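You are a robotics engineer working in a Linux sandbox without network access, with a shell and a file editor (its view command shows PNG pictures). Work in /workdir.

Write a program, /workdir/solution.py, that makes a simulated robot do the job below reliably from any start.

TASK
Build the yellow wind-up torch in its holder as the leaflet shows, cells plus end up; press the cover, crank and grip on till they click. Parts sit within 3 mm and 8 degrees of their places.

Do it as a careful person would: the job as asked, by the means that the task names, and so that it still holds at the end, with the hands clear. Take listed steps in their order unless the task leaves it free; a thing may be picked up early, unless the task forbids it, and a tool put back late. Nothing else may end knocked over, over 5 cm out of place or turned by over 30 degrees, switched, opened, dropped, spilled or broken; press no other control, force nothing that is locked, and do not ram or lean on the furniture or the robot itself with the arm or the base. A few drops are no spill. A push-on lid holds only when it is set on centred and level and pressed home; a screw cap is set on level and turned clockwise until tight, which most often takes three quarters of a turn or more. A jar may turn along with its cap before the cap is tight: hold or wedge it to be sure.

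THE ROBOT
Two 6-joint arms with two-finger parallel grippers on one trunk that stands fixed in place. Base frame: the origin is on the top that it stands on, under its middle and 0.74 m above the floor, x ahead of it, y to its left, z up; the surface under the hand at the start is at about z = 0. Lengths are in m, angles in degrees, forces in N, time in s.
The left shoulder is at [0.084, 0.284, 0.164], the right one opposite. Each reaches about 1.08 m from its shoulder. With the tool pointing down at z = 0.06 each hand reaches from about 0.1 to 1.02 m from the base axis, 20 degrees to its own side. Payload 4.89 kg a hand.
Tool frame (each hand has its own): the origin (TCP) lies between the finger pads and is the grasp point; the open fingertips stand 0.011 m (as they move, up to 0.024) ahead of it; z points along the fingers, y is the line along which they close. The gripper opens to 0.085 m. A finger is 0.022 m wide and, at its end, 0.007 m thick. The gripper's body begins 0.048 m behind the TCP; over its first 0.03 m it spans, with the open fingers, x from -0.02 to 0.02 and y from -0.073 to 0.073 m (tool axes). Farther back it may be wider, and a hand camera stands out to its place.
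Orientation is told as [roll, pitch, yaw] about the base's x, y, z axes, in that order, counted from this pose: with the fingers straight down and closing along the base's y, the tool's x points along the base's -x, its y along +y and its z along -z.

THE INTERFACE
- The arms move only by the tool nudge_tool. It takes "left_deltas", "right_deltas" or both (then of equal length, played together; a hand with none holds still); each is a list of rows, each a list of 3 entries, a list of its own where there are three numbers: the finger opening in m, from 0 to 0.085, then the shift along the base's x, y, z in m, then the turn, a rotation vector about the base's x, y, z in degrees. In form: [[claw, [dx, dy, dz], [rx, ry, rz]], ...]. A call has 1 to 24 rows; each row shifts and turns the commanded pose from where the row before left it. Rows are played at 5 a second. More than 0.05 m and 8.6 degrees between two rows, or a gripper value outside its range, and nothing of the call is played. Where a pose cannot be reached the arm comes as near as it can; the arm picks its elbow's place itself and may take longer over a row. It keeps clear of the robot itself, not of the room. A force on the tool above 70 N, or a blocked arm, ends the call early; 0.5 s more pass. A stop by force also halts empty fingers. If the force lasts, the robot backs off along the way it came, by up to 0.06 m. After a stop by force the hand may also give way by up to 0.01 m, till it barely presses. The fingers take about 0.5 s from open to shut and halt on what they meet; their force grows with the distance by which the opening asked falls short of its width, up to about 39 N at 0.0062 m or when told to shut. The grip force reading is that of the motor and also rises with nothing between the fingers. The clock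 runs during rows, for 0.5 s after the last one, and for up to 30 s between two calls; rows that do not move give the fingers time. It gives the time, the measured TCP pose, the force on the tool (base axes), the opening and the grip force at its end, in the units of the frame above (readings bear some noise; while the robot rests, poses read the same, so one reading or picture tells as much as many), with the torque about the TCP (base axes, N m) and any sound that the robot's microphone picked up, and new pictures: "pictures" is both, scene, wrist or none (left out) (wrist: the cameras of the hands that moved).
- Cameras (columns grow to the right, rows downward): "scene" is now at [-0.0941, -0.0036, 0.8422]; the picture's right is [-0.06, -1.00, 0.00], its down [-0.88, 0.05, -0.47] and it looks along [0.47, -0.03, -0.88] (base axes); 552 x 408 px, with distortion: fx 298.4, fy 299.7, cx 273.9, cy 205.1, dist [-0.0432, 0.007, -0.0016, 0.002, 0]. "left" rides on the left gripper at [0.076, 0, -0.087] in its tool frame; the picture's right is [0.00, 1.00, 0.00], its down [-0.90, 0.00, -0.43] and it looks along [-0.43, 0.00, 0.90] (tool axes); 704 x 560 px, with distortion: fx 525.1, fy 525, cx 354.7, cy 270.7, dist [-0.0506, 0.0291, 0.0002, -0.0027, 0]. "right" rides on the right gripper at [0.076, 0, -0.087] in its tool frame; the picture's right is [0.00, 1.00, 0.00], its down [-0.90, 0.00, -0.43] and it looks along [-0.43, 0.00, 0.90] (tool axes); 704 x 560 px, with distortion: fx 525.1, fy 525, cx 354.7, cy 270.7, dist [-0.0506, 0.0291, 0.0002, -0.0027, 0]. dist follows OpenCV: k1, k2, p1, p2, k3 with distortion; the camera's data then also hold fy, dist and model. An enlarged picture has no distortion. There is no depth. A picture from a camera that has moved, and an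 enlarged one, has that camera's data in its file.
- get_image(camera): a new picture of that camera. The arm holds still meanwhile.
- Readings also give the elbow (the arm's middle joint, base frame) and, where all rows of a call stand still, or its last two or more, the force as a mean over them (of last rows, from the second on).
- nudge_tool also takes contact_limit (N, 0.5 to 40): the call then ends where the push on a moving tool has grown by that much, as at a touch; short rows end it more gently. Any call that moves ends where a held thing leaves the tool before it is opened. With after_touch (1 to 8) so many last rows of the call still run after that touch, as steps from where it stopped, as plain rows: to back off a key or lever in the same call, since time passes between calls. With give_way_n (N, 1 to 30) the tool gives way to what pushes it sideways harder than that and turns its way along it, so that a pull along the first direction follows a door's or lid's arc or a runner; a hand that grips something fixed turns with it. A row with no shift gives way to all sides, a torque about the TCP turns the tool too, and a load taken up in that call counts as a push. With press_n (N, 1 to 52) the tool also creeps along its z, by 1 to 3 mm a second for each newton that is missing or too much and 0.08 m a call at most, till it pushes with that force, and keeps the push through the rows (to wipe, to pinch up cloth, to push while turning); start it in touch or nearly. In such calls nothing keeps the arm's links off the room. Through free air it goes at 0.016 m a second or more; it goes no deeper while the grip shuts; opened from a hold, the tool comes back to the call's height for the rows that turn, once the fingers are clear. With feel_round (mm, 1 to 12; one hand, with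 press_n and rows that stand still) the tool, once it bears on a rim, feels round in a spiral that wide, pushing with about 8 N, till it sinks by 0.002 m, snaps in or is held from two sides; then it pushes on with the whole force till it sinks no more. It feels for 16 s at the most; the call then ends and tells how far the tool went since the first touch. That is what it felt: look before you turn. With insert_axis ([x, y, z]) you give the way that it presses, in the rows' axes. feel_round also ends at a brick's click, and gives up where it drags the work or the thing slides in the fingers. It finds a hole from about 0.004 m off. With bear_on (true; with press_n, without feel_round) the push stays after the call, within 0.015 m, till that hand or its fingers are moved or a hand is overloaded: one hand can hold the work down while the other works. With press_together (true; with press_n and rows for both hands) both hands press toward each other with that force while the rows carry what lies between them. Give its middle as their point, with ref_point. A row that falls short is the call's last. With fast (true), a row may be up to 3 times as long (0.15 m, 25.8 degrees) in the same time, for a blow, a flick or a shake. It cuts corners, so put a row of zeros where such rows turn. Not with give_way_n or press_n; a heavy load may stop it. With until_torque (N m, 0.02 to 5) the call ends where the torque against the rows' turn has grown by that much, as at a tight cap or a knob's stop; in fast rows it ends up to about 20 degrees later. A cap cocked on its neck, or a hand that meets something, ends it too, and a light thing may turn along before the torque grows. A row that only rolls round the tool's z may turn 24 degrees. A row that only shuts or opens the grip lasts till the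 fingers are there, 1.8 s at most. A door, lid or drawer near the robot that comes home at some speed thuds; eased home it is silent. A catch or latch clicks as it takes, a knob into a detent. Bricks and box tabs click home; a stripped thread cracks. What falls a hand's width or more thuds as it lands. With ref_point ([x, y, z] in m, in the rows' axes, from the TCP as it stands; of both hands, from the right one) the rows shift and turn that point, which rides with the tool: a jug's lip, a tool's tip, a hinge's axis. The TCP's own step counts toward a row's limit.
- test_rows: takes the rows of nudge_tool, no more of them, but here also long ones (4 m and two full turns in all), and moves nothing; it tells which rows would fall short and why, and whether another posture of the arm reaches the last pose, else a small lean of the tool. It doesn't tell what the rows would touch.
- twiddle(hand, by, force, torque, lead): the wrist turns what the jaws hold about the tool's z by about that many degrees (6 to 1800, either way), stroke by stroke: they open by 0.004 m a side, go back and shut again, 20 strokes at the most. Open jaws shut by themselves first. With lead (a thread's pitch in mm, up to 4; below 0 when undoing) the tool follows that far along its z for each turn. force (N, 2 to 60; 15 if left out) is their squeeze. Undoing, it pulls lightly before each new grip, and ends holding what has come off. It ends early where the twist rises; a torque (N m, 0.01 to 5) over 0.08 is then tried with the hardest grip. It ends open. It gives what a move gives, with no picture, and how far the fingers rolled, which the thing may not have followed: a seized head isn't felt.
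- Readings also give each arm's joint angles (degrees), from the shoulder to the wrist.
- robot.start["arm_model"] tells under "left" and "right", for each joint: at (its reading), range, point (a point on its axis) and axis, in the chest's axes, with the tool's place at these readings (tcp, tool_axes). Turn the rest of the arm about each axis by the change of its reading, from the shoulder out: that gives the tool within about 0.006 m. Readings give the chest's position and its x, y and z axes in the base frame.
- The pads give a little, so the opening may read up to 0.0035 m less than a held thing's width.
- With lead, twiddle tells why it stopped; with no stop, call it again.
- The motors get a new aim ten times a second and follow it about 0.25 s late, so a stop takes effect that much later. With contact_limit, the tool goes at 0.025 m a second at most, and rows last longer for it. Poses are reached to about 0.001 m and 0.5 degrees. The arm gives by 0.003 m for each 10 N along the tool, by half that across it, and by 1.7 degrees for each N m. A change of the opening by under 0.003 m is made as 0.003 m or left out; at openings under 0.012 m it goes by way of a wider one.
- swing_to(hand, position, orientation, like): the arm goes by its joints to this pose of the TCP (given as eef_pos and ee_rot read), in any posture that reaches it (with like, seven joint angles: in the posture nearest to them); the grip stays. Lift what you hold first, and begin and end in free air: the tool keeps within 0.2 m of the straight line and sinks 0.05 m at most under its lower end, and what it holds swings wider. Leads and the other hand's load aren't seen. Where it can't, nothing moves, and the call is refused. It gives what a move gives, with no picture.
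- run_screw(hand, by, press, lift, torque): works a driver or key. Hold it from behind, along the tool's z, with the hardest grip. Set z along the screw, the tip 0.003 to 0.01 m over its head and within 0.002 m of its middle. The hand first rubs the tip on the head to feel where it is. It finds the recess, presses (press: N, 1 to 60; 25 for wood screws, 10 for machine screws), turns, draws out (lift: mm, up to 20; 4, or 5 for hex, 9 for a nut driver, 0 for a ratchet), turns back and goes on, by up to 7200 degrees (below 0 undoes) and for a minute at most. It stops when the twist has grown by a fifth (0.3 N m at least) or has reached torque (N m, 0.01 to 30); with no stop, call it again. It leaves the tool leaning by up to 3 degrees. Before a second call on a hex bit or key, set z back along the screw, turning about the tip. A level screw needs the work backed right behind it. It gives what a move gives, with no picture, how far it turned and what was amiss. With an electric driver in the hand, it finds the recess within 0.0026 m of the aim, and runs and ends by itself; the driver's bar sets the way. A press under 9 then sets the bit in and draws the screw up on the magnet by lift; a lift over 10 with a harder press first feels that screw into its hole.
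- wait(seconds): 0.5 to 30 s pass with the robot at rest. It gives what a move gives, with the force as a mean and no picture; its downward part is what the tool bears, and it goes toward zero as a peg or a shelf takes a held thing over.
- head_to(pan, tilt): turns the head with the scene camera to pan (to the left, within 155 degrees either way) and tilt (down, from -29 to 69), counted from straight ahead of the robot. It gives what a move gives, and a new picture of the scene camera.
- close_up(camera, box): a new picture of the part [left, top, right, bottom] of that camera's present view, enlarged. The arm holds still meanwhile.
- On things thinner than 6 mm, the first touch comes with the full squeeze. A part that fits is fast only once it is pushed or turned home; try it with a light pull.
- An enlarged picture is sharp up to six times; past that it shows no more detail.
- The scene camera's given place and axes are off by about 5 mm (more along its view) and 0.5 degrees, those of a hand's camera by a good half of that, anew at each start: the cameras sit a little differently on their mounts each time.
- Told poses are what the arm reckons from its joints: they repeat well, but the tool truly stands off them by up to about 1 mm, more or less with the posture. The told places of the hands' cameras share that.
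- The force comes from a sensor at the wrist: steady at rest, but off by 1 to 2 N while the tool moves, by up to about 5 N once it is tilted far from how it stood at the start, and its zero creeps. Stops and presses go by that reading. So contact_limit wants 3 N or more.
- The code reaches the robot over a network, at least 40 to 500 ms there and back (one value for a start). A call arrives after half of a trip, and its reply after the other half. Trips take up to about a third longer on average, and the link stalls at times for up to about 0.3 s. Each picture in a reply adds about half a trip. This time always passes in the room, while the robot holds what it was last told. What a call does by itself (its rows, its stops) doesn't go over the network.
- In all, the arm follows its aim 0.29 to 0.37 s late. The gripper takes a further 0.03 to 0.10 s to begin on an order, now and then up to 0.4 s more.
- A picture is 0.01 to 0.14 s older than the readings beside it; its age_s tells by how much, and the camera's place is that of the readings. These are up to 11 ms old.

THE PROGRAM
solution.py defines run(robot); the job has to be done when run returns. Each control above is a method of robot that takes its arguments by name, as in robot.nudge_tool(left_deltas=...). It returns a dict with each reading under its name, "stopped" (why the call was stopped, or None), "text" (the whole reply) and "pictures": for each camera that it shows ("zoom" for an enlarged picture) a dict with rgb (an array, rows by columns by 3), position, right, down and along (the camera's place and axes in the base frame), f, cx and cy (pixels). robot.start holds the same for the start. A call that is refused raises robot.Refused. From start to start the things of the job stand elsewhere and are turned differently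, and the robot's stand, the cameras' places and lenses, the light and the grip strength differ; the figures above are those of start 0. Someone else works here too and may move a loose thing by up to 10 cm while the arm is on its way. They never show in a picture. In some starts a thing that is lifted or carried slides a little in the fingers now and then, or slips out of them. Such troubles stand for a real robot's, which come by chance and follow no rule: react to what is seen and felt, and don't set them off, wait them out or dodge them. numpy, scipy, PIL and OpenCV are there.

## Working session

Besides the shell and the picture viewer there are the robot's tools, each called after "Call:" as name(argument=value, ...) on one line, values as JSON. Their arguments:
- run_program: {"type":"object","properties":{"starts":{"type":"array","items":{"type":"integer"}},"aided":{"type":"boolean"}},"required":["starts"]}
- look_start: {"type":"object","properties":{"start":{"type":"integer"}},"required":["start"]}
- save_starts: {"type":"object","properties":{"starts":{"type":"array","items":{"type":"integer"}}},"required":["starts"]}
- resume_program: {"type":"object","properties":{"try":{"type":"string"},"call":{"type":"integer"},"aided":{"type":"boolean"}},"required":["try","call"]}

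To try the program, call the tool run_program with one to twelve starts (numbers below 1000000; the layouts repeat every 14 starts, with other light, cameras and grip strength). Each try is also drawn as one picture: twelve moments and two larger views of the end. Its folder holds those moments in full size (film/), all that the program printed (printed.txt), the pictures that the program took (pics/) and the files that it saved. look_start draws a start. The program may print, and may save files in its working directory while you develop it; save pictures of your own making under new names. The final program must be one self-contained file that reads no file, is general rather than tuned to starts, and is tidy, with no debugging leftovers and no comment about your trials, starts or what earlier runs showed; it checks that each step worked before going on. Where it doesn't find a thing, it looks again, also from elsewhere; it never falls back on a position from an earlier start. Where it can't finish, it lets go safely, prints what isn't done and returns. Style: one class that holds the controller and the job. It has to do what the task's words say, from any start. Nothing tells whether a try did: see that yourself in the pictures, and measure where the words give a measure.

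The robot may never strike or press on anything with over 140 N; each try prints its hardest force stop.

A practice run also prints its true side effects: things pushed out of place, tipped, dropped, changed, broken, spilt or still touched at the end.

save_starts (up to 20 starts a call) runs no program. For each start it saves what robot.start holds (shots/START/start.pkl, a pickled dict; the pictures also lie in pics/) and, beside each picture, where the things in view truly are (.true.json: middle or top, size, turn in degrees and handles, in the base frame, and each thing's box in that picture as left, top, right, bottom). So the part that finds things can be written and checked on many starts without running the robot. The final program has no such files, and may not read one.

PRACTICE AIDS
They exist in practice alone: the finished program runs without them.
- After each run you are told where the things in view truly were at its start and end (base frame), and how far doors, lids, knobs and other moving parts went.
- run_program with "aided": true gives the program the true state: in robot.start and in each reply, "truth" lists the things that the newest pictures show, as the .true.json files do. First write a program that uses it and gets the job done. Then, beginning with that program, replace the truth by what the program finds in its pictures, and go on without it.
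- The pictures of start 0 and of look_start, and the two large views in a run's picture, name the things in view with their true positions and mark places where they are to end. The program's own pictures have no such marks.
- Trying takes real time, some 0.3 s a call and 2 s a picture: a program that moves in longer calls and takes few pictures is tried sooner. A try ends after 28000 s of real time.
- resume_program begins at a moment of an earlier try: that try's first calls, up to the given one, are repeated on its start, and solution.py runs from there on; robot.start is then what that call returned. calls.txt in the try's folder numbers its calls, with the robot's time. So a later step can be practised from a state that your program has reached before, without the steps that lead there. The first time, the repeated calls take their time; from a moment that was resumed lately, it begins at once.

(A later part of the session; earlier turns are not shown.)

```bash
cd /workdir; cat src/35_parts.py src/40_vision.py
```

```text
# The things of the job. Each one's frame has its origin on its underside and x toward the lens end.

PINS = {"white gear": (-42.0, 6.4, 14), "blue gear": (-24.4, -5.3, 18), "red gear": (-3.4, 4.1, 22)}
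CELL_ROWS = (16.4, -16.4, 0)

# Tints: brightness, redness and blueness beside the table's, and how much each of them varies.
GREY, PALE = ((-0.1, 0.05, -0.03), (0.45, 0.07, 0.07)), ((0.3, 0.07, -0.05), (0.3, 0.08, 0.08))
WHITE, BLACK = ((0.42, 0.08, -0.05), (0.2, 0.07, 0.07)), ((-0.75, 0.05, -0.03), (0.3, 0.12, 0.12))
RED, YELLOW = ((-0.3, 0.78, -0.1), (0.45, 0.25, 0.15)), ((0, 0.26, -1), (0.45, 0.15, 0.3))
BLUE, TEAL = ((-0.1, -0.26, 0.4), (0.4, 0.12, 0.15)), ((-0.17, -0.22, 0.06), (0.3, 0.08, 0.08))
METAL, GREEN = ((0.42, 0.09, -0.06), (0.3, 0.07, 0.07)), ((-0.5, -0.2, -0.18), (0.35, 0.15, 0.12))
BRASS = ((-0.1, 0.25, -0.7), (0.5, 0.15, 0.3))


def holder_shape():
    lugs = [block([(16, 8.7, 8), (16, 8.7, 13.3), (13.3, 5.8, 16.2)], (x, y))
            for x in (55.85, -48.1) for y in (32.7, -32.7)]
    lugs += [block([(8.8, 20.1, 8), (8.8, 20.1, 13.3), (5.8, 17.2, 16.2)], (x, 0)) for x in (79.6, -74.8)]
    return joined(block([(200, 96, 0), (200, 96, 6.5), (198.6, 94.8, 8)]), *lugs,
                  prism(np.array([(39.8, -39), (20.2, -32), (20.2, -46)]), 8, 8.2))


def case_shape():
    def rib(x, y, length, width, top, lead=1.4):
        narrowed = [max(size - 1.2 * lead / 1.4, 0.4) for size in (length, width)]
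        return block([(length, width, 3), (length, width, top - lead), (*narrowed, top)], (x, y))

    shapes = [loft([(torch_outline(), 0), (torch_outline(), 11), (torch_outline(3), 11), (torch_outline(3), 3)]),
              lathe([(14.4, 3), (14.4, 8), (13.2, 8), (12.4, 6.5), (12.4, 3)], (-54.5, -8)),
              rib(34.3, 0, 1.7, 28, 9), rib(45, 0, 2.3, 28, 9), rib(62.3, 0, 1.5, 28, 9), rib(-68, 8.5, 2.8, 8, 17, 2.8)]
    shapes += [lathe([(3.8, 3), (3.8, z), (1.5, z), (1.5, z + 8), (0.6, z + 9.6), (0, z + 9.6)], (x, y), 18)
               for x, y, z in PINS.values()]
    for y in CELL_ROWS:
        shapes += [lathe([(8.65, 3), (8.65, 9), (7.42, 9), (7.42, 3)], (24.5, y), 24),
                   prism(circle(4, 18), 3, 3.1, (24.5, y))]
    for side in (-1, 1):
        shapes += [rib(39.5, side * 18.55, 8, 2.3, 9), rib(54, side * 19.55, 13, 2.3, 9),
                   rib(66.4, side * 20.7, 5.9, 2.5, 16, 2.4), rib(-10.5, side * 23.4, 8, 2.8, 17, 2.8),
                   rib(39.5, side * 23.4, 8, 2.8, 17, 2.8)]
    return joined(*shapes)


def gear_shape(teeth, smooth=False):
    pinion = prism(circle(5.2), 3, 12)
    return joined(cogs(teeth, 0, 3, smooth), pinion if smooth else without_edges(pinion), prism(circle(1.72), 11.9, 12.01))


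def red_gear_shape(teeth, smooth=False):
    return joined(cogs(teeth, 0, 3, smooth), lathe([(6, 3), (6, 11), (4, 11), (4, 23.6), (2.85, 25.5), (0, 25.5)]))


def dynamo_shape(teeth, smooth=False):
    return joined(lathe([(11.4, 0), (12.1, 0.8), (12.1, 9.3), (11.5, 10), (0, 10)]), cogs(teeth, 10, 20, smooth))


def rest_shape():
    ribs = [block([(3.2, 25, 4), (3.2, 25, 7.5), (1.8, 24, 9)], (x, 0)) for x in (-25.4, -14.6, 14.6, 25.4)]
    return joined(prism(rectangle(68, 52), 0, 4), without_edges(joined(*ribs)))


def board_shape():
    return joined(prism(rectangle(8, 34), 0, 7), prism(rectangle(1.6, 33), 7, 20), prism(rectangle(8, 10), 16, 22),
                  lathe([(1.6, 22), (1.6, 26.8), (0.8, 28), (0, 28)], count=18))


def reflector_shape():
    return joined(prism(rectangle(14.8, 36), 0, 26), prism(np.array([(5.3, 0), (-4.7, 7.1), (-4.7, -7.1)]), 26, 26.1))


def cover_shape():
    return joined(loft([(torch_outline(), 0), (torch_outline(), 24), (torch_outline(1), 27), (0 * torch_outline(), 27)], (-0.3, 0)),
                  prism(circle(5.2), 26.9, 27.05, (-3.15, 4.1)), prism(circle(6.15), 26.9, 27.05, (39.75, 0)))


def crank_shape():
    end = np.roll(circle(6, 24), 8, axis=0)[:17] + (30, 0)
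    return joined(lathe([(8, 0), (8, 10.35), (7, 11.4), (0, 11.4)]), prism(np.vstack([(4, -5.5), end, (4, 5.5)]), 0, 7),
                  lathe([(2.5, 7), (2.5, 14), (1.35, 15.2), (0, 15.2)], (30, 0), 18))


def cell_shape(smooth=False):
    body = lathe([(6.4, 0), (7.15, 0.75), (7.15, 14.9), (6.45, 15.6), (2, 15.6), (2, 17.1), (0, 17.1)])
    if smooth:
        return joined(without_edges(body), prism(circle(7.1), 15.2, 15.3))
    return joined(body, lathe([(7.16, 10.8), (7.16, 10.81)]))


def kind(shape, tints, period=0, host="case", seat=(0, 0, 0), entry=0, holds=(), press=None, clicks=False,
         rough=None, teeth=0):
    """period: the turn that looks the same (0 if round). seat: its place on its host. entry: how far above
    that place it first meets its guides. holds: x, fingertip height, width, and the hand's yaw (None for any).
    press: x and height of the spot where it may be pushed home. rough: what it looks like from afar."""
    rough = rough or shape
    cloud = cloud_of(rough)
    return SimpleNamespace(
        shape=shape, rough=rough, tints=np.array(tints), cloud=cloud, low=cloud.min(axis=0), high=cloud.max(axis=0),
        period=period, teeth=teeth, host=host, seat=frame(MM * np.array(seat)), entry=entry * MM, clicks=clicks,
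        press=press and MM * np.array([press[0], 0, press[1]]),
        holds=[SimpleNamespace(x=x * MM, height=height * MM, width=width * MM, yaw=yaw, cost=rank + abs(x) / 10)
               for rank, (x, height, width, yaw) in enumerate(holds)])


def toothed(shape, teeth, tints, **traits):
    return kind(shape(teeth), tints, rough=shape(teeth, True), teeth=teeth, **traits)


CELLS = [f"cell {number}" for number in (1, 2, 3)]
KINDS = {
    "holder": kind(holder_shape(), [TEAL], 360, None),
    "rest": kind(rest_shape(), [PALE, WHITE], 180, None),
    "case": kind(case_shape(), [GREY], 360, "holder", (2.45, 0, 8), 8.4,
                 [(x, 2.5, 56, 0) for x in (0, 18, -18, -27, 34)], (-3.4, 31.6)),
    **{name: kind(cell_shape(), [METAL, GREEN], seat=(24.5, y, 3), entry=6, rough=cell_shape(True),
                  holds=[(0, 7.5, 14, None), (0, 9.3, 14, None)], press=(0, 17.1)) for name, y in zip(CELLS, CELL_ROWS)},
    "dynamo": toothed(dynamo_shape, 13, [METAL, BRASS], seat=(-54.5, -8, 3), entry=5, holds=[(0, 11.8, 8, None)],
                      press=(0, 20)),
    **{name: toothed(gear_shape, teeth, [tint], seat=PINS[name], entry=9.6, holds=[(0, 5, 10, None)], press=(0, 12))
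       for name, teeth, tint in (("white gear", 50, WHITE), ("blue gear", 53, BLUE))},
    "red gear": toothed(red_gear_shape, 60, [RED], seat=PINS["red gear"], entry=9.6, holds=[(0, 4.7, 12, None)],
                        press=(0, 25.5)),
    "board": kind(board_shape(), [BLACK, GREEN, BRASS, METAL], 180, seat=(39.5, 0, 3), entry=6,
                  holds=[(0, 17.9, 8, 90), (0, 15, 33, 0)]),
    "button": kind(lathe([(5, 0), (5, 15.5), (3.2, 17.5), (0, 17.5)]), [RED], host="board", seat=(0, 0, 22), entry=6,
                   holds=[(0, 5, 10, None)]),
    "lens": kind(joined(prism(rectangle(5.6, 38), 0, 26.4), prism(rectangle(5.65, 38.05), 26.4, 28)), [PALE, WHITE], 180,
                 seat=(66.3, 0, 3), entry=13, holds=[(0, 16, 5.6, 90), (0, 17, 38, 0)], press=(0, 28)),
    "reflector": kind(reflector_shape(), [GREY, METAL], 360, seat=(53.9, 0, 3), entry=6, holds=[(-3, 16, 36, 0)],
                      press=(0, 26)),
    "cover": kind(cover_shape(), [YELLOW], 360, seat=(0, 0, 11), entry=12,
                  holds=[(x, 8, 56, 0) for x in (0, 20, -20, 40, -45)], press=(17, 27), clicks=True),
    "crank": kind(crank_shape(), [BLACK], 360, "red gear", (0, 0, 17), 8,
                  [(0, 2.5, 16, 0), (17, 2, 11, 0), (30, 8, 5, None)], (0, 11.4), True),
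    "grip": kind(lathe([(7, 0), (7, 14), (5.5, 15.5), (0, 15.5)]), [YELLOW], host="crank", seat=(30, 0, 7), entry=8.2,
                 holds=[(0, 4, 14, None)], press=(0, 15.5), clicks=True),
}
SLOTS = [frame((0.02, 0, 0.004)), frame((-0.02, 0, 0.004))]
LOOKING_ORDER = ["cover", "case", "board", "lens", "rest", "red gear", "blue gear", "white gear", "crank", "reflector",
                 "dynamo", "grip", "button", *CELLS]
STEPS = [name for name, entry in KINDS.items() if entry.host]
TAKING_PLAY, LEAVING_PLAY = 0.012, 0.004
TILTS = ((10, -10, 20, -20), (30, -30, 42, -42))
TABLE_AREA = np.array([(-0.12, -0.48), (0.46, 0.48)])


# What stands in the scene camera's way, and the lower part of the leaflet, which leans back along its x.
ROBOT_SHAPE = joined(lathe([(50, 0), (50, 55), (0, 55)]), prism(rectangle(174, 53), 86, 106, (-18, 0)),
                     loft([(circle(19), 100), (circle(19) + (-113, 0), 700)]),
                     *(lathe([(76, 0), (76, 30), (62, 60), (62, 240), (0, 240)], (60, y)) for y in (-420, 420)))
OFF_THE_TABLE = prism(rectangle(1400, 400), -1, 0, (0, -420))
LEAFLET_LEAN = frame(pitch=30)
LEAFLET = placed(prism(rectangle(2, 424), 0, 303, (1, 0)), LEAFLET_LEAN)
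LEAFLET_FOOT = placed(prism(rectangle(2, 424), 0, 110, (1, 0)), LEAFLET_LEAN)
LEAFLET_FOOT.edges = LEAFLET_FOOT.edges[LEAFLET_FOOT.edges[:, :2, 2].min(axis=1) < 0.01]


# Fitting shapes to pictures by their edges. A spread tells how freely a pose may move in its own axes
# (mm, then degrees).

LEVEL, FREE = (2, 2, 0.05, 0.02, 0.02, 2), (3, 3, 3, 5, 5, 3)


def make_view(rgb, camera, focal, centre):
    """A picture without distortion, with its camera's pose and its colour gradients."""
    image = cv2.GaussianBlur(np.sqrt(rgb.astype(np.float32) + 4), (0, 0), 0.9)
    image *= 10 / np.median(image)
    slopes = [cv2.Sobel(image, cv2.CV_32F, dx, 1 - dx, scale=1 / 8) for dx in (1, 0)]
    return SimpleNamespace(rgb=rgb, camera=camera, focal=focal, centre=np.array(centre), slopes=slopes, hidden=[],
                           faint=max(0.03, 2.5 * float(np.median(np.linalg.norm(slopes[0], axis=2)))))


def reduced(view, factor):
    rgb = cv2.resize(view.rgb, None, fx=1 / factor, fy=1 / factor, interpolation=cv2.INTER_AREA)
    result = make_view(rgb, view.camera, view.focal / factor, (view.centre + 0.5) / factor - 0.5)
    result.hidden = view.hidden
    return result


def project(view, points):
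    local = apply(inverse(view.camera), points)
    return local[..., :2] / np.maximum(local[..., 2:], MM) * view.focal + view.centre


def back_project(view, pixel, height):
    ray = view.camera[:3, :3] @ np.append((pixel - view.centre) / view.focal, 1)
    return view.camera[:3, 3] + ray * (height - view.camera[2, 3]) / ray[2]


def pixel_size(view, point):
    return np.linalg.norm(point - view.camera[:3, 3]) / view.focal


def in_picture(view, pixels):
    return ((pixels > 3) & (pixels < np.array(view.rgb.shape[1::-1]) - 4)).all(axis=-1)


def sample(image, pixels):
    pixels = np.asarray(pixels, np.float32)
    return cv2.remap(image, pixels[..., 0], pixels[..., 1], cv2.INTER_LINEAR, borderMode=cv2.BORDER_CONSTANT)


def unhidden(eye, points, triangles):
    corners, rays = triangles - eye, points - eye
    corners = corners[np.abs(np.linalg.det(corners)) > 1e-13]
    u, v, w = np.linalg.inv(corners).transpose(2, 0, 1) @ rays.T
    return ~((np.minimum(np.minimum(u, v), w) >= 0) & (u + v + w > 1 + 0.3 * MM / np.linalg.norm(rays, axis=1))).any(0)


def edge_marks(view, shape, pose, count=500):
    """Points, in the shape's frame, along the creases and outlines that the view should show."""
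    eye = apply(inverse(pose), view.camera[:3, 3])
    start, end, first, second = np.moveaxis(shape.edges, 1, 0)
    facing = [((eye - start) * normal).sum(axis=1) > 0 for normal in (first, second)]
    outline = facing[0] != facing[1]
    index = np.flatnonzero(outline | (facing[0] & ((first * second).sum(axis=1) < 0.87)))
    ends = project(view, apply(pose, shape.edges[index, :2]))
    lengths = np.linalg.norm(ends[:, 1] - ends[:, 0], axis=1)
    near = (ends.max(axis=1) > 0).all(axis=1) & (ends.min(axis=1) < view.rgb.shape[1::-1]).all(axis=1)
    sums = np.cumsum(np.append(0, lengths * near))
    spots = np.arange(0.5, sums[-1], max(sums[-1] / count, 1.5))
    which = np.searchsorted(sums, spots) - 1
    index, share = index[which], (spots - sums[which]) / lengths[which]
    points = start[index] + share[:, None] * (end - start)[index]
    tangents = unit(ends[which, 1] - ends[which, 0])
    triangles = np.concatenate([shape.triangles, *(apply(inverse(pose), other) for other in view.hidden)])
    seen = in_picture(view, project(view, apply(pose, points))) & unhidden(eye, points, triangles)
    return SimpleNamespace(points=points[seen], normals=tangents[seen, ::-1] * (1, -1), index=index[seen],
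                           share=share[seen], weights=np.where(outline[index[seen]], 1.0, 0.6))


def edge_strength(slopes, normals):
    """How strongly the picture changes along the normals, and not across them."""
    x, y = normals[..., :1], normals[..., 1:]
    return np.maximum(np.linalg.norm(slopes[0] * x + slopes[1] * y, axis=-1)
                      - np.linalg.norm(slopes[1] * x - slopes[0] * y, axis=-1), 0)


def edge_offsets(view, marks, pose, reach):
    """For each mark the way in pixels to the likeliest edge, its weight, and the pixels per metre of shift."""
    points = apply(pose, marks.points)
    pixels = project(view, points)
    steps = np.arange(-reach - 1, reach + 2)
    spots = pixels[:, None] + steps[:, None] * marks.normals[:, None]
    strength = edge_strength([sample(slope, spots) for slope in view.slopes], marks.normals[:, None])
    before, middle, after = strength[:, :-2], strength[:, 1:-1], strength[:, 2:]
    clarity = middle ** 2 / (middle ** 2 + (2 * view.faint) ** 2) * ((middle > before) & (middle >= after))
    best = np.arange(len(points)), (clarity * np.exp(-(steps[1:-1] / reach) ** 2)).argmax(axis=1)
    bend = np.minimum(before[best] - 2 * middle[best] + after[best], -1e-9)
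    offsets = steps[1:-1][best[1]] + np.clip(0.5 * (before[best] - after[best]) / bend, -0.5, 0.5)
    depth = (points - view.camera[:3, 3]) @ view.camera[:3, 2]
    gain = np.column_stack([marks.normals * view.focal, -((pixels - view.centre) * marks.normals).sum(axis=1)])
    weights = marks.weights * clarity[best] / (1 + (offsets / (0.4 * reach)) ** 2) ** 2
    return SimpleNamespace(points=points, offsets=offsets, weights=weights, clarity=clarity[best],
                           gain=gain @ view.camera[:3, :3].T / depth[:, None])


def twisted(pose, twist):
    """A pose after a small shift and turn (radians) in its own axes."""
    change = frame(twist[:3])
    change[:3, :3] = Rotation.from_rotvec(twist[3:]).as_matrix()
    return pose @ change


def twist_gain(found, pose):
    axes = pose[:3, :3]
    return np.hstack([found.gain @ axes, np.cross(found.points - pose[:3, 3], found.gain) @ axes])


def support(views, shape, pose):
    """The share of a shape's visible edges that the views bear out."""
    hits = total = 1e-9
    for view in views:
        marks = edge_marks(view, shape, pose)
        if len(marks.points):
            found = edge_offsets(view, marks, pose, 3)
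            hits += marks.weights @ (found.clarity * np.exp(-(found.offsets / 1.5) ** 2))
            total += marks.weights.sum()
    return hits / max(total, 20)


def refine(views, shape, pose, spread, reaches=(6, 4, 3, 2, 2)):
    """Draws a pose onto the views' edges."""
    scale = np.array(spread, float) * np.repeat([MM, np.pi / 180], 3)
    total = np.zeros(6)
    for round_, reach in enumerate(np.repeat(reaches, 2)):
        if round_ % 4 == 0:
            marks = [edge_marks(view, shape, pose) for view in views]
        matrix, vector = 40 * np.eye(6), -40 * total
        for view, mark in zip(views, marks):
            if len(mark.points):
                found = edge_offsets(view, mark, pose, reach)
                gain = twist_gain(found, pose) * scale
                matrix += gain.T @ (gain * found.weights[:, None])
                vector += gain.T @ (found.offsets * found.weights)
        step = np.linalg.solve(matrix, vector)
        total += step
        pose = twisted(pose, step * scale)
    return pose


def edge_maps(view, directions=12):
    if not hasattr(view, "maps"):
        maps = []
        for normal in circle(1, 2 * directions)[:directions].astype(np.float32):
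            strength = edge_strength(view.slopes, normal)
            clarity = strength ** 2 / (strength ** 2 + (2 * view.faint) ** 2)
            maps.append(clarity * strength / (cv2.dilate(strength, np.ones((3, 3))) + 1e-6))
        view.maps = np.array(maps)
    return view.maps


def search(view, shape, poses, reach):
    """The best of some poses after shifting each one level by up to reach (m), and its score."""
    size = pixel_size(view, poses[0][:3, 3])
    if reach / size > 45:
        return search(reduced(view, 2), shape, poses, reach)
    span = int(np.ceil(reach / size))
    maps = np.pad(edge_maps(view), ((0, 0), (span, span), (span, span)), constant_values=0.1)
    best, away = (poses[0], 0.0), 0.02 * np.linspace(-1, 1, 2 * span + 1) ** 2
    for pose in poses:
        marks = edge_marks(view, shape, pose, 300)
        if len(marks.points) < 20:
            continue
        points = apply(pose, marks.points)
        bins = np.rint(np.arctan2(marks.normals[:, 1], marks.normals[:, 0]) / np.pi * len(maps)).astype(int) % len(maps)
        scores = sum(weight * maps[k, v:v + 2 * span + 1, u:u + 2 * span + 1]
                     for (u, v), k, weight in zip(np.rint(project(view, points)).astype(int), bins, marks.weights))
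        scores = cv2.GaussianBlur(scores, (0, 0), 0.7) / marks.weights.sum() - away - away[:, None]
        if scores.max() > best[1]:
            shift = np.array(np.unravel_index(scores.argmax(), scores.shape))[::-1] - span
            middle = points.mean(axis=0)
            best = moved(pose, back_project(view, project(view, middle) + shift, middle[2]) - middle), scores.max()
    return best


def coarsened(view, pose, size):
    """The view with pixels that span about size (mm) at a pose."""
    factor = size * MM / pixel_size(view, pose[:3, 3])
    return reduced(view, factor) if factor > 1.2 else view


def turned(pose, yaws):
    return [pose @ frame(yaw=yaw) for yaw in yaws]


def corners_of(entry, margin=0.0):
    extra = np.array([margin, margin, 0])
    return np.array(list(itertools.product(*zip(entry.low - extra, entry.high + extra))))


def turns_of(entry, limit, spacing=1.5 * MM):
    """Yaws within a limit, so close together that the thing's ends move by about the spacing."""
    if not entry.period:
        return [0.0]
    step = np.degrees(spacing / np.abs(corners_of(entry)[:, :2]).max())
    return step * np.arange(-round(limit / step), round(limit / step) + 1)


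def settle(view, entry, pose, spread):
    """From a pose that is right to a millimetre or so to the exact one, and how well that fits."""
    medium = coarsened(view, pose, 0.22)
    close = pixel_size(view, pose[:3, 3]) < 0.3 * MM
    shape, teeth = (entry.shape, entry.teeth) if close else (entry.rough, 0)
    spread = np.array(spread) * (1, 1, 1, 1, 1, bool(entry.period or teeth))
    pose = search(medium, shape, turned(pose, np.arange(-3, 3) * 60 / teeth if teeth else [0]), 1.5 * MM)[0]
    pose = refine([medium], shape, pose, spread, (3,) if teeth else (5, 4, 3))
    pose = search(view, shape, [pose], 0.5 * MM)[0]
    pose = refine([view], shape, pose, spread, (4, 3, 2, 2))
    return pose, support([medium], shape, pose)


def match(view, entry, pose, reach, turn, spread=LEVEL):
    """Finds a thing within reach (m) and turn (degrees) of a pose; gives its pose and how well that fits."""
    pose = search(coarsened(view, pose, 0.5), entry.rough, turned(pose, turns_of(entry, turn)), reach)[0]
    return settle(view, entry, pose, spread)


def fit_mount(mount, pads, sightings):
    """The camera's mount and the holder's level pose that best suit what the camera saw: the pose of the
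    finger pads in its own frame, and pairs of the hand's pose and the holder's pose in its own frame."""
    first = sightings[0][0] @ mount @ sightings[0][1]

    def poses(values):
        return (twisted(mount, values[:6] * np.repeat([3 * MM, 0.007], 3)),
                frame((*(first[:2, 3] + values[6:8] * MM), 0), yaw_of(first) + values[8]))

    def misfit(values):
        trial, holder = poses(values)
        errors = [values[:6], np.hstack(difference(trial @ pads, np.eye(4))) / (0.3 * MM, 0.1 * MM, 0.7 * MM, 1, 1, 0.3)]
        errors += [np.hstack(difference(hand @ trial @ seen, holder)) / np.repeat([0.3 * MM, 0.4], 3)
                   for hand, seen in sightings]
        return np.concatenate(errors)

    return poses(least_squares(misfit, np.zeros(9), loss="soft_l1", f_scale=2).x)


def camera_of(picture):
    camera = frame(picture["position"])
    camera[:3, :3] = Rotation.from_matrix(np.transpose([picture[k] for k in ("right", "down", "along")])).as_matrix()
    return camera


def enlarge(robot, name, lens, camera, points):
    """An enlarged view that holds some points, as far as the camera sees them."""
    size = np.array(lens["rgb"].shape[1::-1])
    pixels = project(SimpleNamespace(camera=camera, focal=lens["f"], centre=np.array([lens["cx"], lens["cy"]])), points)
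    low, high = np.clip(pixels.min(axis=0), 0, size), np.clip(pixels.max(axis=0), 0, size)
    half = size / 2 * np.clip(((high - low + 8) / size).max(), 1 / (6 if name == "scene" else 3.5), 1)
    middle = np.clip((low + high) / 2, half, size - half)
    picture = robot.close_up(camera=name, box=[int(v) for v in (*(middle - half), *(middle + half))])["pictures"]["zoom"]
    return make_view(picture["rgb"], camera, picture["f"], (picture["cx"], picture["cy"]))
```

```bash
cd /workdir; cat src/45_survey.py src/60_motion.py
```

```text
# Finding things anywhere on the table.

def overhead(views, low, high, size=0.7 * MM):
    """One view straight down on a stretch of the table, from views that were taken from the same place.
    Its tints are brightness, redness and blueness, as logarithms of their ratios to the table's."""
    camera = frame(views[0].camera[:3, 3], roll=180)
    x, y = np.meshgrid(np.arange(low[0], high[0], size), np.arange(high[1], low[1], -size))
    rgb, inside = np.zeros((*x.shape, 3), np.uint8), np.zeros(x.shape)
    for view in views:
        view = coarsened(view, frame(view.camera[:3, 3] * (1, 1, 0)), 0.7 * size / MM)
        pixels = project(view, np.dstack([x, y, 0 * x]))
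        margin = np.minimum(pixels, np.array(view.rgb.shape[1::-1]) - 1 - pixels).min(axis=2)
        rgb[margin > inside] = sample(view.rgb, pixels)[margin > inside]
        inside = np.maximum(inside, margin)
    rgb[inside <= 0] = np.median(rgb[inside > 0], axis=0)
    view = make_view(rgb, camera, camera[2, 3] / size, ((camera[0, 3] - low[0]) / size, (high[1] - camera[1, 3]) / size))
    logs = np.log(cv2.GaussianBlur(rgb.astype(np.float32), (0, 0), 0.8) + 12)
    logs -= np.median(logs[inside > 0], axis=0)
    view.tints = np.dstack([logs.mean(axis=2), logs[..., 0] - logs[..., 1], logs[..., 2] - logs[..., 1]])
    view.free = ndimage.binary_erosion(inside > 0, iterations=3)
    return view


def silhouette(view, triangles, margin=0.0):
    """The pixels that some triangles cover, widened by a margin (m)."""
    mask = np.zeros(view.rgb.shape[:2], np.uint8)
    for corners in np.rint(project(view, triangles)).clip(-9999, 9999).astype(np.int32):
        cv2.fillConvexPoly(mask, corners, 1)
    return cv2.distanceTransform(1 - mask, cv2.DIST_L2, 3) <= margin * view.focal / view.camera[2, 3]


def hide(view, triangles, margin):
    """Marks something as known: it may hide other things, and none of them is looked for there."""
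    view.hidden = [*view.hidden, triangles]
    view.free &= ~silhouette(view, triangles, margin)


def likeness(tints, entry):
    return np.max([np.exp(-(((tints - mean) / scatter) ** 2).sum(axis=-1) / 2) for mean, scatter in entry.tints], axis=0)


def guesses(view, entry, count=6):
    """Rough poses of a thing at the spots of an overhead view where its colour is strongest."""
    length, middle = (entry.high - entry.low)[:2].max(), (entry.high + entry.low) / 2
    span = length * view.focal / view.camera[2, 3]
    cue = likeness(view.tints, entry) * view.free
    if likeness(np.zeros(3), entry) > 0.01:
        cue *= cv2.dilate(edge_maps(view).max(axis=0), np.ones((5, 5))) ** 3
    cue = cv2.GaussianBlur(cue, (0, 0), span / 4)
    peaks = np.argwhere((cue == ndimage.maximum_filter(cue, int(0.7 * span))) & (cue > 0.03))
    for peak in sorted(peaks, key=lambda peak: -cue[tuple(peak)])[:count]:
        spot = frame(back_project(view, peak[::-1], middle[2]) * (1, 1, 0))
        yaws = turns_of(entry, entry.period / 2, max(1.5 * MM, length / 45))
        poses = [pose @ frame(-middle * (1, 1, 0)) for pose in turned(spot, yaws)]
        yield search(coarsened(view, spot, length / MM / 70), entry.rough, poses, length / 4 + 4 * MM)[0]


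def match_either_way(view, entry, pose, reach, turn, spread=LEVEL):
    """Like match, but a thing with unlike ends may also lie the other way round."""
    fits = [match(view, entry, pose, reach, turn, spread)]
    if entry.period == 360:
        other = fits[0][0] @ frame((entry.low + entry.high) * (1, 1, 0), 180)
        fits.append(match(view, entry, other, 8 * MM, 3, spread))
    if DEBUG and len(fits) > 1: DEBUG.append(('ways', fits[0][1], fits[1][1]))
    return max(fits, key=lambda fit: fit[1])


def recognise(view, entry, poses, spread=LEVEL):
    """The best of some rough poses, made exact, at which a thing's edges and colours are there; else None."""
    best, best_merit = None, 0.0
    for pose in poses:
        pose, score = match_either_way(view, entry, pose, 3 * MM, 3, spread)
        covered = silhouette(view, apply(pose, entry.rough.triangles))
        seen = covered & view.free
        colour = likeness(view.tints[seen], entry).mean() if seen.sum() > 0.2 * covered.sum() else 0
        merit = score * min(1.0, colour / 0.4)
        if DEBUG: DEBUG.append((pose, score, colour, merit))
        if merit > max(0.4, best_merit):
            best, best_merit = pose, merit
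        if best_merit > 0.62 and not DEBUG:
            break
    return best


def find_holder(view):
    """The holder's pose; its height, which follows from its size, tells how far off the camera's height is."""
    entry, spread = KINDS["holder"], (3, 3, 8, 0.02, 0.02, 2)
    pose = recognise(view, entry, guesses(view, entry))
    if pose is None:
        return None
    spots = [back_project(view, project(view, pose[:3, 3]), height * MM) for height in (-20, -10, 0, 10, 20)]
    fits = [match_either_way(view, entry, frame(spot, yaw_of(pose)), 2 * MM, 0, spread) for spot in spots]
    return max(fits, key=lambda fit: fit[1])[0]


def find_leaflet(wide, holder):
    """The leaflet stands at the holder's side and faces it; its pose is that of its lower edge."""
    seed = holder @ frame((0, 0.21, 0), 90)
    view = overhead([wide], seed[:2, 3] - 0.4, seed[:2, 3] + 0.4, 3 * MM)
    view.hidden = [ROBOT_SHAPE.triangles]
    pose, score = search(view, LEAFLET_FOOT, turned(seed, np.arange(-14, 14.1, 0.7)), 0.1)
    return pose if score > 0.35 else None
class TorchBuilder:
    """Finds the parts, plans the arms' motions and carries out the leaflet's steps."""

    def __init__(self, robot):
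        self.robot = robot
        self.reading = robot.start
        self.opening = {hand: FULL_OPENING for hand in HANDS}
        self.hand = None
        self.leaflet = None
        self.scene_error = np.eye(4)
        self.random = np.random.default_rng(0)
        self.lenses = robot.start["pictures"]
        self.mounts = {hand: inverse(self.pose(hand)) @ camera_of(self.lenses[hand]) for hand in HANDS}
        self.calibrated = set()
        self.poses = {}
        self.built = []
        self.held = self.held_width = self.in_hand = self.sight_bias = None
        self.snaps = 0

    # Readings

    def pose(self, hand=None):
        hand = hand or self.hand
        roll, pitch, yaw = self.reading[hand + "_ee_rot"]
        return frame(self.reading[hand + "_eef_pos"], yaw, pitch, roll)

    def joints(self, hand):
        return np.delete(self.reading[hand + "_joint angles"], 2)

    def state(self):
        return state_from_joints(self.hand, self.joints(self.hand))

    def flipped(self):
        return self.joints(self.hand)[4] < 0

    def force(self):
        return np.array(self.reading[self.hand + "_contact_force"])

    def width(self):
        return self.reading[self.hand + "_gripper_width"]

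    # Planning

    def leaflet_slab(self):
        sheet = self.poses["holder"] @ self.leaflet @ LEAFLET_LEAN
        return slab(sheet @ frame((0.1, 0, 0.152)), (0.2, 0.43, 0.304), 0, 0.008)

    def obstacles(self, hand, other_joints=PARKED):
        other = HANDS[hand == "left"]
        foot = ARM_BASE * MIRROR[other]
        result = [*MAST, *bay_round(self.poses["holder"]), self.leaflet_slab(),
                  rod(foot * (1, 1, 0), foot * (1, 1, 1.45), 0.062, 0.006)]
        for start, end, radius in arm_links(other, other_joints)[0]:
            extra = 0.7 * radius * unit(end[0] - start[0])
            result.append(rod(start[0] - extra, end[0] + extra, radius, 0.008))
        tool = arm_links(other, other_joints)[1][0]
        result.append(slab(tool @ frame((-0.035, 0, 0.06)), (0.16, 0.15, 0.17), 0.03, 0.01))
        return result

    def clearance(self, hand, states, obstacles, low, spheres):
        """For each state the least gap between arm and obstacles; the low ones count for the hand only."""
        joints = joints_from_states(hand, states)
        gaps = np.full(len(joints), -1.0)
        valid = ~np.isnan(joints[:, 0])
        if valid.any():
            capsules, poses = arm_links(hand, joints[valid])
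            arm, arm_radii = capsule_spheres(capsules)
            tool = np.einsum("nij,mj->nmi", poses[:, :3, :3], spheres[:, :3]) + poses[:, None, :3, 3]
            centres, radii = np.hstack([arm, tool]), np.hstack([arm_radii, spheres[:, 3]])
            foot = ARM_BASE * MIRROR[hand]
            low = [*low, rod(foot * (1, 1, 0), foot * (1, 1, 1.45), 0.062, 0.006)]
            low += [rod(ARM_BASE * m * (1, 1, 0), ARM_BASE * m * (1, 1, 0.25), 0.076, 0.004) for m in MIRROR.values()]
            outer = (slab_distances(obstacles, centres).min(axis=2) - radii).min(axis=1)
            lower = (slab_distances(low, centres[:, 35:]).min(axis=2) - radii[35:]).min(axis=1)
            own = np.linalg.norm(centres[:, 35:, None] - arm[:, None, :14], axis=3)
            own = (own - radii[35:, None] - arm_radii[:14]).min(axis=(1, 2)) - 0.008
            gaps[valid] = np.minimum(np.minimum(outer, lower), own)
        return gaps

    @staticmethod
    def steps_between(start, end):
        change = np.abs(end - start)
        count = max(np.linalg.norm(change[:3]) / 0.012, change[3:5].max() / 2.5, change[5] / 7, 1)
        return np.linspace(start, end, int(np.ceil(count)) + 1)[1:]

    def route(self, goal, is_free, samples):
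        """Corner states of a free path from the present state, found by two trees growing together."""
        weights = np.array([1, 1, 1, 0.005, 0.005, 0.0012])
        start = self.state()

        def reach(source, target):
            steps = self.steps_between(source, target)
            done = 0
            for first in range(0, len(steps), 12):
                free = is_free(steps[first:first + 12])
                done += int(np.argmin(np.append(free, False)))
                if not free.all():
                    break
            return done == len(steps), steps[done - 1] if done else None

        if reach(start, goal)[0]:
            return [goal]
        trees = [[[start]], [[goal]]]
        for turn, target in enumerate(samples):
            joined = []
            for tree in trees[::1 if turn % 2 else -1]:
                branch = min(tree, key=lambda path: np.linalg.norm((path[-1] - target) * weights))
                arrived, last = reach(branch[-1], target)
                if last is None:
                    break
                tree.append(branch + [last])
                target = last
                joined.append(arrived)
            if len(joined) == 2 and joined[1]:
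                path = trees[0][-1] + trees[1][-1][-2::-1]
                corners, index = [], 0
                while index < len(path) - 1:
                    index = next(k for k in range(len(path) - 1, index, -1)
                                 if k == index + 1 or reach(path[index], path[k])[0])
                    corners.append(path[index])
                return corners
        return None

    # Moving

    def nudge(self, rows, **options):
        """Plays rows of (shift, turn) with the present opening; ends at the first stop."""
        rows = [[float(self.opening[self.hand]), [float(v) for v in shift], [float(v) for v in turn]]
                for shift, turn in rows]
        for first in range(0, len(rows), 24):
            self.reading = self.robot.nudge_tool(**{self.hand + "_deltas": rows[first:first + 24]}, **options)
            self.snaps += "snap" in str(self.reading.get("heard"))
            self.say("heard", self.reading.get("heard"), "stopped", self.reading["stopped"]) if self.reading.get("heard") or self.reading["stopped"] else 0
            if self.reading["stopped"]:
                break
        return self.reading["stopped"]

    @staticmethod
    def rows_along(poses, step=0.04):
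        rows = []
        for pose, following in zip(poses, poses[1:]):
            shift, turn = difference(pose, following)
            count = int(np.ceil(max(np.linalg.norm(shift) / step, np.linalg.norm(turn) / 8, 1e-6)))
            rows += [(shift / count, turn / count)] * count
        return rows

    def move(self, goal, step=0.04, **options):
        return self.nudge(self.rows_along([self.pose(), goal], step), **options)

    def rest(self, seconds=0.5):
        self.reading = self.robot.wait(seconds=seconds)

    def swing(self, hand, joints):
        pose = arm_links(hand, joints)[1][0]
        self.reading = self.robot.swing_to(
            hand=hand, position=pose[:3, 3].tolist(), like=np.insert(joints, 2, 0).tolist(),
            orientation=Rotation.from_matrix(pose[:3, :3]).as_euler("xyz", degrees=True).tolist())
        if self.reading["stopped"]:
            raise RuntimeError(f"the {hand} arm was stopped: {self.reading['stopped']}")

    def swing_through(self, hand, waypoints):
        for joints in waypoints:
            start = self.joints(hand)
            change = np.abs(joints - start)
            count = int(np.ceil(max(change[4] / 61, change[:4].max() / 75, 1e-6)))
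            for step in np.linspace(start, joints, count + 1)[1:]:
                self.swing(hand, step)

    def park_both(self):
        for hand in HANDS:
            self.swing_through(hand, [np.array([20, 0, 40, 40, 90, 0.0]), PARKED])

    def park(self):
        if self.hand:
            self.leave_table()
            self.swing_through(self.hand, [PARKED])
            self.hand = None

    def leave_table(self):
        way = WAY_OUT[self.flipped()]
        if not self.travel_to_state(state_from_joints(self.hand, way[-1])):
            raise RuntimeError(f"the {self.hand} arm found no way back from the table")
        self.swing_through(self.hand, way[-2::-1])

    def use_arm(self, hand, flipped):
        """Brings an arm over the table in the given posture, after parking the other one."""
        if hand == self.hand and flipped == self.flipped():
            return
        if hand == self.hand:
            self.leave_table()
        else:
            self.park()
            self.hand = hand
            self.swing_through(hand, WAY_OUT[flipped][:1])
        self.swing_through(hand, WAY_OUT[flipped][1:])

    def travel(self, goal):
        return self.travel_to_state(state_from_pose(self.hand, goal, self.flipped()))

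    def travel_to_state(self, goal):
        """Takes the working hand to a state along a free path; tells whether it got there."""
        hand, start = self.hand, self.state()
        obstacles, low = self.obstacles(hand), self.low_obstacles()
        spheres = np.vstack([hand_spheres(self.opening[hand]), self.load_spheres()])
        gaps = self.clearance(hand, [start, goal], obstacles, low, spheres)
        if gaps[1] < -0.004:
            return False
        least = min(0, *(gaps - 0.001))
        level = (180, -90) if self.flipped() else (0, 90)
        samples = self.random.uniform([-0.04, -0.34, 0.085, 0, 0, -170], [0.34, 0.34, 0.14, 0, 0, 170], (250, 6))
        leans = np.array([level, level, start[3:5], goal[3:5]])
        samples[:, 3:5] = leans[self.random.integers(4, size=len(samples))]
        corners = self.route(goal, lambda states: self.clearance(hand, states, obstacles, low, spheres) >= least,
                             samples)
        if corners is None:
            return False
        states = [start]
        for corner in corners:
            steps = self.steps_between(states[-1], corner)
            stride = 1 if abs(corner[5] - states[-1][5]) > 4 * len(steps) else 2
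            states += [*steps[::-stride][::-1], corner]
        poses = arm_links(hand, joints_from_states(hand, states[1:]))[1]
        if self.nudge(self.rows_along([self.pose(), *poses])):
            return False
        shift, turn = difference(self.pose(), poses[-1])
        return np.linalg.norm(shift) < 0.004 and np.linalg.norm(turn) < 2

    def glide(self, goal, step=0.04, **options):
        """Moves straight to a pose and trims what is left over; tells whether it got there."""
        if self.nudge(self.rows_along([self.pose(), goal], step) + [STILL], **options):
            return False
        for _ in range(2):
            shift, turn = difference(self.pose(), goal)
            if np.linalg.norm(shift) > 4 * MM or np.linalg.norm(turn) > 3:
                return False
            shift, turn = on_grid(shift, SHIFT_GRID), on_grid(turn, TURN_GRID)
            if not shift.any() and not turn.any():
                break
            if self.nudge([(shift, turn), STILL], **options):
                return False
        return True

    def aim(self, goal, point):
        """Leans the hand by a hair, so that a point of it comes to lie plumb with where a pose would have it."""
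        (x, y, _), lever = apply(goal, point) - apply(self.pose(), point), -(self.pose()[:3, :3] @ point)[2]
        turn = np.clip(on_grid(np.degrees([y / lever, -x / lever, 0]), TURN_GRID), -1, 1)
        if turn.any():
            self.nudge([(np.zeros(3), turn), STILL])

    def lower(self, depth, limit, step=MM):
        """Goes straight down by up to depth, till the push has grown by limit; tells whether it met something."""
        return bool(self.nudge([(-step * UP, np.zeros(3))] * max(1, round(depth / step)) + [STILL], contact_limit=limit))

    def rise(self, height, step=0.02):
        return self.move(moved(self.pose(), height * UP), step)

    def set_fingers(self, opening):
        self.opening[self.hand] = min(opening, FULL_OPENING)
        self.nudge([STILL] * 3)
```

```bash
cd /workdir; cat src/70_seeing.py dv.py
```

```text
    # Seeing with the scene camera

    def scene_views(self):
        """The whole scene, and a sharp view straight down on the table, with the arms out of the way."""
        self.park()
        self.reading = self.robot.head_to(pan=0, tilt=69)
        lens = self.reading["pictures"]["scene"]
        camera = self.scene_error @ camera_of(lens)
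        xs, ys = np.linspace(*TABLE_AREA, 4).T
        tiles = [list(itertools.product(xs[i:i + 2], ys[j:j + 2], [0])) for i in range(3) for j in range(3)]
        wide = enlarge(self.robot, "scene", lens, camera, [(-0.1, -2, 0), (1, 2, 0)])
        return wide, overhead([enlarge(self.robot, "scene", lens, camera, tile) for tile in tiles], *TABLE_AREA)

    def get_bearings(self):
        """Finds the holder and the leaflet, lines the cameras up on the holder, and finds the parts."""
        for _ in range(3):
            wide, view = self.scene_views()
            seen = find_holder(view)
            if seen is not None:
                wide.camera = moved(wide.camera, -seen[2, 3] * UP)
                self.poses["holder"] = moved(seen, -seen[2, 3] * UP)
                self.leaflet = find_leaflet(wide, self.poses["holder"])
            if self.leaflet is not None:
                break
        else:
            raise RuntimeError("the holder or the leaflet is not in sight")
        self.say("holder", seen, "leaflet", self.leaflet)
        self.leaflet = inverse(self.poses["holder"]) @ self.leaflet
        self.use_arm("right", False)
        self.calibrate()
        self.scene_error = self.poses["holder"] @ inverse(seen)
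        view.camera = self.scene_error @ view.camera
        self.take_stock(view, forget=True)

    def take_stock(self, view, forget):
        """Finds the loose things in an overhead view, first where they were seen before. If it shows the
        whole table, those that are no longer there are forgotten."""
        holder = self.poses["holder"]
        hide(view, ROBOT_SHAPE.triangles, 4 * MM)
        hide(view, apply(holder @ self.leaflet, LEAFLET.triangles), 4 * MM)
        hide(view, apply(holder, OFF_THE_TABLE.triangles), 0)
        for name in ["holder", *self.built]:
            hide(view, apply(self.poses[name], KINDS[name].rough.triangles), 2 * MM)
        loose = [name for name in LOOKING_ORDER if name not in self.built]
        earlier = {name: [self.poses.pop(name)] for name in loose if name in self.poses}
        rest = recognise(view, KINDS["rest"], itertools.chain(earlier.get("rest", []), guesses(view, KINDS["rest"])))
        if rest is not None:
            earlier.update({name: [rest @ slot for slot in SLOTS] + earlier.get(name, []) for name in ("board", "lens")})
            earlier["rest"] = [rest]
        for anywhere, name in itertools.product((False, True), loose):
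            entry = KINDS[name]
            if name not in self.poses:
                pose = recognise(view, entry, guesses(view, entry) if anywhere else earlier.get(name, []))
                if pose is not None:
                    self.poses[name] = pose
                    hide(view, apply(pose, entry.rough.triangles), 2 * MM)
        self.stock(view, loose)

    # Seeing with the hands' cameras

    def look(self, points, ignore=()):
        """A close-up of some points by the working hand's camera; other known things may hide parts of it."""
        camera = self.pose() @ self.mounts[self.hand]
        view = enlarge(self.robot, self.hand, self.lenses[self.hand], camera, points)
        view.hidden = [apply(self.pose(), finger_triangles(self.width()))]
        for name in self.poses:
            pose = self.pose_of(name)
            if name not in ignore and np.linalg.norm(pose[:2, 3] - np.mean(points, axis=0)[:2]) < 0.16:
                view.hidden.append(apply(pose, KINDS[name].rough.triangles))
        return view

    def look_at(self, name, margin):
        return self.look(apply(self.pose_of(name), corners_of(KINDS[name], margin + 2 * MM)), [name])

    def pose_of(self, name):
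        return self.pose() @ self.in_hand if name == self.held else self.poses[name]

    def calibrate(self):
        """Finds how the working hand's camera sits on its mount, from views of its fingers and of the holder."""
        hand, entry = self.hand, KINDS["holder"]
        self.opening[hand] = 0.04
        views = []
        for yaw, height in ((0, 0.12), (120, 0.07), (180, 0.13), (-120, 0.08), (-60, 0.13), (60, 0.1), (150, 0.1), (-150, 0.1)):
            above = frame(self.poses["holder"][:3, 3] + (0, 0, height + 0.02 * bool(self.built)), yaw)
            if len(views) < 5 and self.travel(above @ frame((-0.025, 0, 0))):
                self.rest()
                views.append((self.pose(), self.look_at("holder", 0.02)))
        tool, pads = self.pose(), pads_shape(self.width())
        view = self.look(apply(tool, pads.triangles.reshape(-1, 3)))
        view.hidden = []
        found = search(coarsened(view, tool, 0.2), pads, [tool @ frame((0, 0, z * MM)) for z in range(-7, 8)], 7 * MM)[0]
        found = refine([view], pads, found, (2, 2, 2, 0.5, 0.5, 0.5), (6, 4, 3, 2))
        self.say("pads", support([view], pads, found), inverse(tool) @ found)
        found = inverse(view.camera) @ found
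        mount, holder = moved(self.mounts[hand], -(self.mounts[hand] @ found)[:3, 3]), self.poses["holder"]
        for reach, turn in ((0.025, 2), (2 * MM, 0)):
            sightings = []
            for tool, view in views:
                view.camera = tool @ mount
                pose, score = match(view, entry, holder, reach, turn, (3, 3, 2, 0.7, 0.7, 2))
                self.note(view, "holder", pose, score) if not turn else 0
                if score > 0.35:
                    sightings.append((tool, inverse(view.camera) @ pose))
            if len(sightings) < 3:
                raise RuntimeError(f"the {hand} hand's camera does not see the holder")
            mount, holder = fit_mount(self.mounts[hand], found, sightings)
        self.say("mount", inverse(self.mounts[hand]) @ mount, "holder", holder)
        self.mounts[hand] = mount
        self.calibrated.add(hand)
        self.shift_assembly(holder @ inverse(self.poses["holder"]))

    def shift_assembly(self, change):
        for member in ["holder", *self.built]:
            self.poses[member] = change @ self.poses[member]

    def sight_host(self, name):
        """Measures the place of what a part goes onto, by way of all that bears it; tells whether it is there."""
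        host = KINDS[name].host
        shell = "cover" if "cover" in self.built else "case"
        members = list(dict.fromkeys(member for member in ("holder", shell, host) if member in ["holder", *self.built]))
        before, ring = self.poses[host], circle(max(0.05, KINDS[name].high[0] + 0.03), 8)
        view = self.look(apply(before @ KINDS[name].seat, np.column_stack([ring, np.zeros(8)])), members)
        whole = joined(*(placed(KINDS[member].rough, inverse(before) @ self.poses[member]) for member in members))
        medium = coarsened(view, before, 0.22)
        pose = search(coarsened(view, before, 0.3), whole, turned(before, (0, -0.7, 0.7)), 4 * MM)[0]
        pose = refine([medium], whole, pose, LEVEL, (4, 3, 2))
        self.note(view, host, pose, support([medium], whole, pose), whole)
        if support([medium], whole, pose) < 0.35:
            return False
        self.shift_assembly(pose @ inverse(before))
        view.hidden += [apply(self.poses[member], KINDS[member].rough.triangles) for member in members if member != host]
        medium.hidden, entry = view.hidden, KINDS[host]
        if host not in ("holder", "case"):
            pose = search(medium, entry.rough, turned(pose, turns_of(entry, 3, MM)), 2.5 * MM)[0]
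        pose = refine([view], entry.rough, pose, (1, 1, 0.05, 0.02, 0.02, bool(entry.period)), (4, 3, 2))
        self.say("  host alone", inverse(self.poses[host]) @ pose, support([medium], entry.rough, pose))
        self.note(view, host, pose, support([medium], entry.rough, pose), entry.rough) if host not in ("holder", "case") else 0
        if support([medium], entry.rough, pose) > 0.4:
            self.poses[host] = pose
        return True

    def sight_hold(self, name):
        """Measures how a part that still stands on the table lies in the shut fingers; tells whether it does."""
        view = self.look_at(name, 7 * MM)
        pose, score = match(view, KINDS[name], self.poses[name], 5 * MM, 4)
        self.note(view, name, pose, score)
        if score > 0.35:
            self.held, self.held_width, self.in_hand = name, self.width(), inverse(self.pose()) @ pose
            self.sight_bias = inverse(pose) @ settle(view, KINDS[name], pose, FREE)[0]
            self.say("  in hand", self.in_hand, "bias", self.sight_bias)
        return score > 0.35

    def check_hold(self):
        """Looks at the part in the hand and follows it if it has slid; tells whether it was made out."""
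        entry, expected = KINDS[self.held], self.pose_of(self.held) @ self.sight_bias
        view = self.look_at(self.held, 6 * MM)
        pose, score = settle(view, entry, expected, FREE)
        points = corners_of(entry) * (1 if entry.period else UP)
        slide = np.abs(project(view, apply(pose, points)) - project(view, apply(expected, points))).mean(axis=0).max()
        slide *= pixel_size(view, pose[:3, 3])
        self.note(view, self.held, pose, score)
        self.say("  slide", float(slide * 1000), difference(expected, pose)[0] * 1000, difference(expected, pose)[1])
        if slide > 0.3 * MM and score > 0.35:
            self.in_hand = inverse(self.pose()) @ pose @ inverse(self.sight_bias)
        return score > 0.35

    def inspect(self, name):
        """Looks whether a part lies where it was put."""
        self.rest()
        view = self.look_at(name, 6 * MM)
        pose, score = match(view, KINDS[name], self.poses[name], 3 * MM, 3)
        offset = inverse(self.poses[name]) @ pose
        self.note(view, name, pose, score)
        self.say("  inspect", offset)
        return score > 0.38 and np.linalg.norm(offset[:2, 3]) < 2.2 * MM and (not KINDS[name].period or abs(yaw_of(offset)) < 4)
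import sys; sys.path.insert(0,'/workdir')
import os,pickle,time,glob,json
from fitdev import *
NAMES={'blue gear':'blue gear','bottom case':'case','crank arm':'crank','crank grip':'grip','dynamo':'dynamo','flat lens':'lens','push button':'button','red gear':'red gear','short cell':'cell','switch board':'board','top cover':'cover','triple reflector':'reflector','white gear':'white gear'}
def truth_poses(tr):
    P={}; n=0
    for t in tr:
        k=NAMES.get(t['name'])
        if not k: continue
        if k=='cell': n+=1; k=f'cell {n}'
        T=frame((*t['centre'][:2],t['foot_top_z'][0]),t['yaw'])
        P[k]=T@frame((-.014,0,0)) if k=='crank' else T
    if 'board' in P and 'lens' in P:
        d=P['lens'][:3,3]-P['board'][:3,3]; c=(P['lens'][:3,3]+P['board'][:3,3])/2
        P['rest']=frame((c[0],c[1],0),np.degrees(np.arctan2(d[1],d[0])))
    return P
def layout(k):
    d='runs/004_start0' if k==0 else 'runs/006_start13' if k==13 else f'runs/005_start{k}'
    P=truth_poses(json.load(open('/workdir/'+d+'/truth.json')))
    if 'cell 3' not in P: P['cell 3']=frame((.06,.065,0))
    P['holder']=frame((.135,.011,0),90) if k in(4,7) else frame((.165,-.01,0),-90)
    return P
def leaf(k):
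    H=layout(k)['holder']
    if k in (4,7): return inverse(H)@frame((-.085,.03,0),180 if k==4 else 175.7)
    t=[t for t in json.load(open(f'/workdir/shots/{k}/pics/000_scene.true.json'))['things'] if t['name']=='leaflet'][0]
    return inverse(H)@frame((*t['centre'][:2],0),t['yaw']+90)@frame((-.0965,0,0))
def mmm(T): return '[%.1f %.1f %.1f y%.1f t%.1f]'%(*(T[:3,3]*1000),yaw_of(T),tilt_of(T))
class X(TorchBuilder):
    n=0
    def __init__(s,robot,K=None):
        if not robot.start['pictures']:
            st=robot.start; robot.start=pickle.load(open(f'/workdir/shots/{K}/start.pkl','rb')); super().__init__(robot); robot.start=s.reading=st
        else: super().__init__(robot)
    def note(s,view,name,pose,score,shape=None):
        import inspect; tag=inspect.stack()[2].function
        s.n+=1; os.makedirs('v',exist_ok=True); f=f'v/{s.n:03d}_{tag}_{name.replace(" ","")}'
        Image.fromarray(draw(view,[(shape or KINDS[name].shape,pose)],size=480,count=900)).save(f+'.jpg',quality=88)
        pickle.dump(dict(png=cv2.imencode('.png',view.rgb)[1],camera=view.camera,focal=view.focal,centre=view.centre,hidden=[np.float32(h) for h in view.hidden],name=name,pose=pose,tool=s.pose() if s.hand else None,score=score),open(f+'.pkl','wb'))
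        s.say(f'  {s.n} {tag} {name} score {score:.2f}',pose)
    def stock(s,view,loose):
        s.n+=1; os.makedirs('v',exist_ok=True); f=f'v/{s.n:03d}_stock'
        pickle.dump(dict(png=cv2.imencode('.png',view.rgb)[1],camera=view.camera,focal=view.focal,centre=view.centre,poses=dict(s.poses),built=list(s.built)),open(f+'.pkl','wb'))
        im=view.rgb.copy()
        for n in loose:
            if n in s.poses: cv2.putText(im,n,tuple(int(x) for x in project(view,s.poses[n][:3,3])+(14,-14)),0,.5,(255,0,255),1)
        Image.fromarray(im).save(f+'.jpg',quality=88)
        s.say(f'  {s.n} stock MISSING',[n for n in loose if n not in s.poses],*[x for n in loose if n in s.poses for x in (n,s.poses[n])])
    def say(s,*a):
        t=' '.join(mmm(x) if isinstance(x,np.ndarray) and x.shape==(4,4) else str(np.round(x,2)) if isinstance(x,(np.ndarray,float)) else str(x) for x in a)
        open('log.txt','a').write(f'{s.reading["clock"]:.0f} {t}\n')
    def keep(s,tag):
        d={k:v for k,v in s.__dict__.items() if k not in('robot','reading','lenses')}; d['clock']=s.reading['clock']
        pickle.dump(d,open(f'state_{tag.replace(" ","")}.pkl','wb'))
    def load(s,f): s.__dict__.update(pickle.load(open(f,'rb')))
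def which_layout(robot):
    P=truth_poses(robot.start['truth']) ; best=[]
    for k in range(14):
        L=layout(k); best.append(np.mean([np.linalg.norm(P[n][:2,3]-L[n][:2,3]) for n in P if n in L and not n.startswith('cell')] or [9]))
    return int(np.argmin(best))
class Timed:
    def __init__(s,r): s.__dict__.update(r=r,T={})
    def __setattr__(s,k,v): setattr(s.r,k,v)
    def __getattr__(s,k):
        a=getattr(s.r,k)
        if k in('start','Refused'): return a
        def f(*p,**q):
            t=time.time()
            try: return a(*p,**q)
            finally: e=s.T.setdefault(k,[0,0]); e[0]+=1; e[1]+=time.time()-t
        return f
def dev_run(robot,job=None,K=None,cls=None):
    import traceback
    r=Timed(robot); b=(cls or X)(r,K); t=time.time()
    try: (job or X.build)(b)
    except Exception as e:
        b.keep('fail'); b.say(traceback.format_exc()); print('FAILED',repr(e),b.built[-1:])
    b.say('real time %.0f cpu %.0f'%(time.time()-t,time.process_time()),{k:(v[0],round(v[1])) for k,v in r.T.items()})
```

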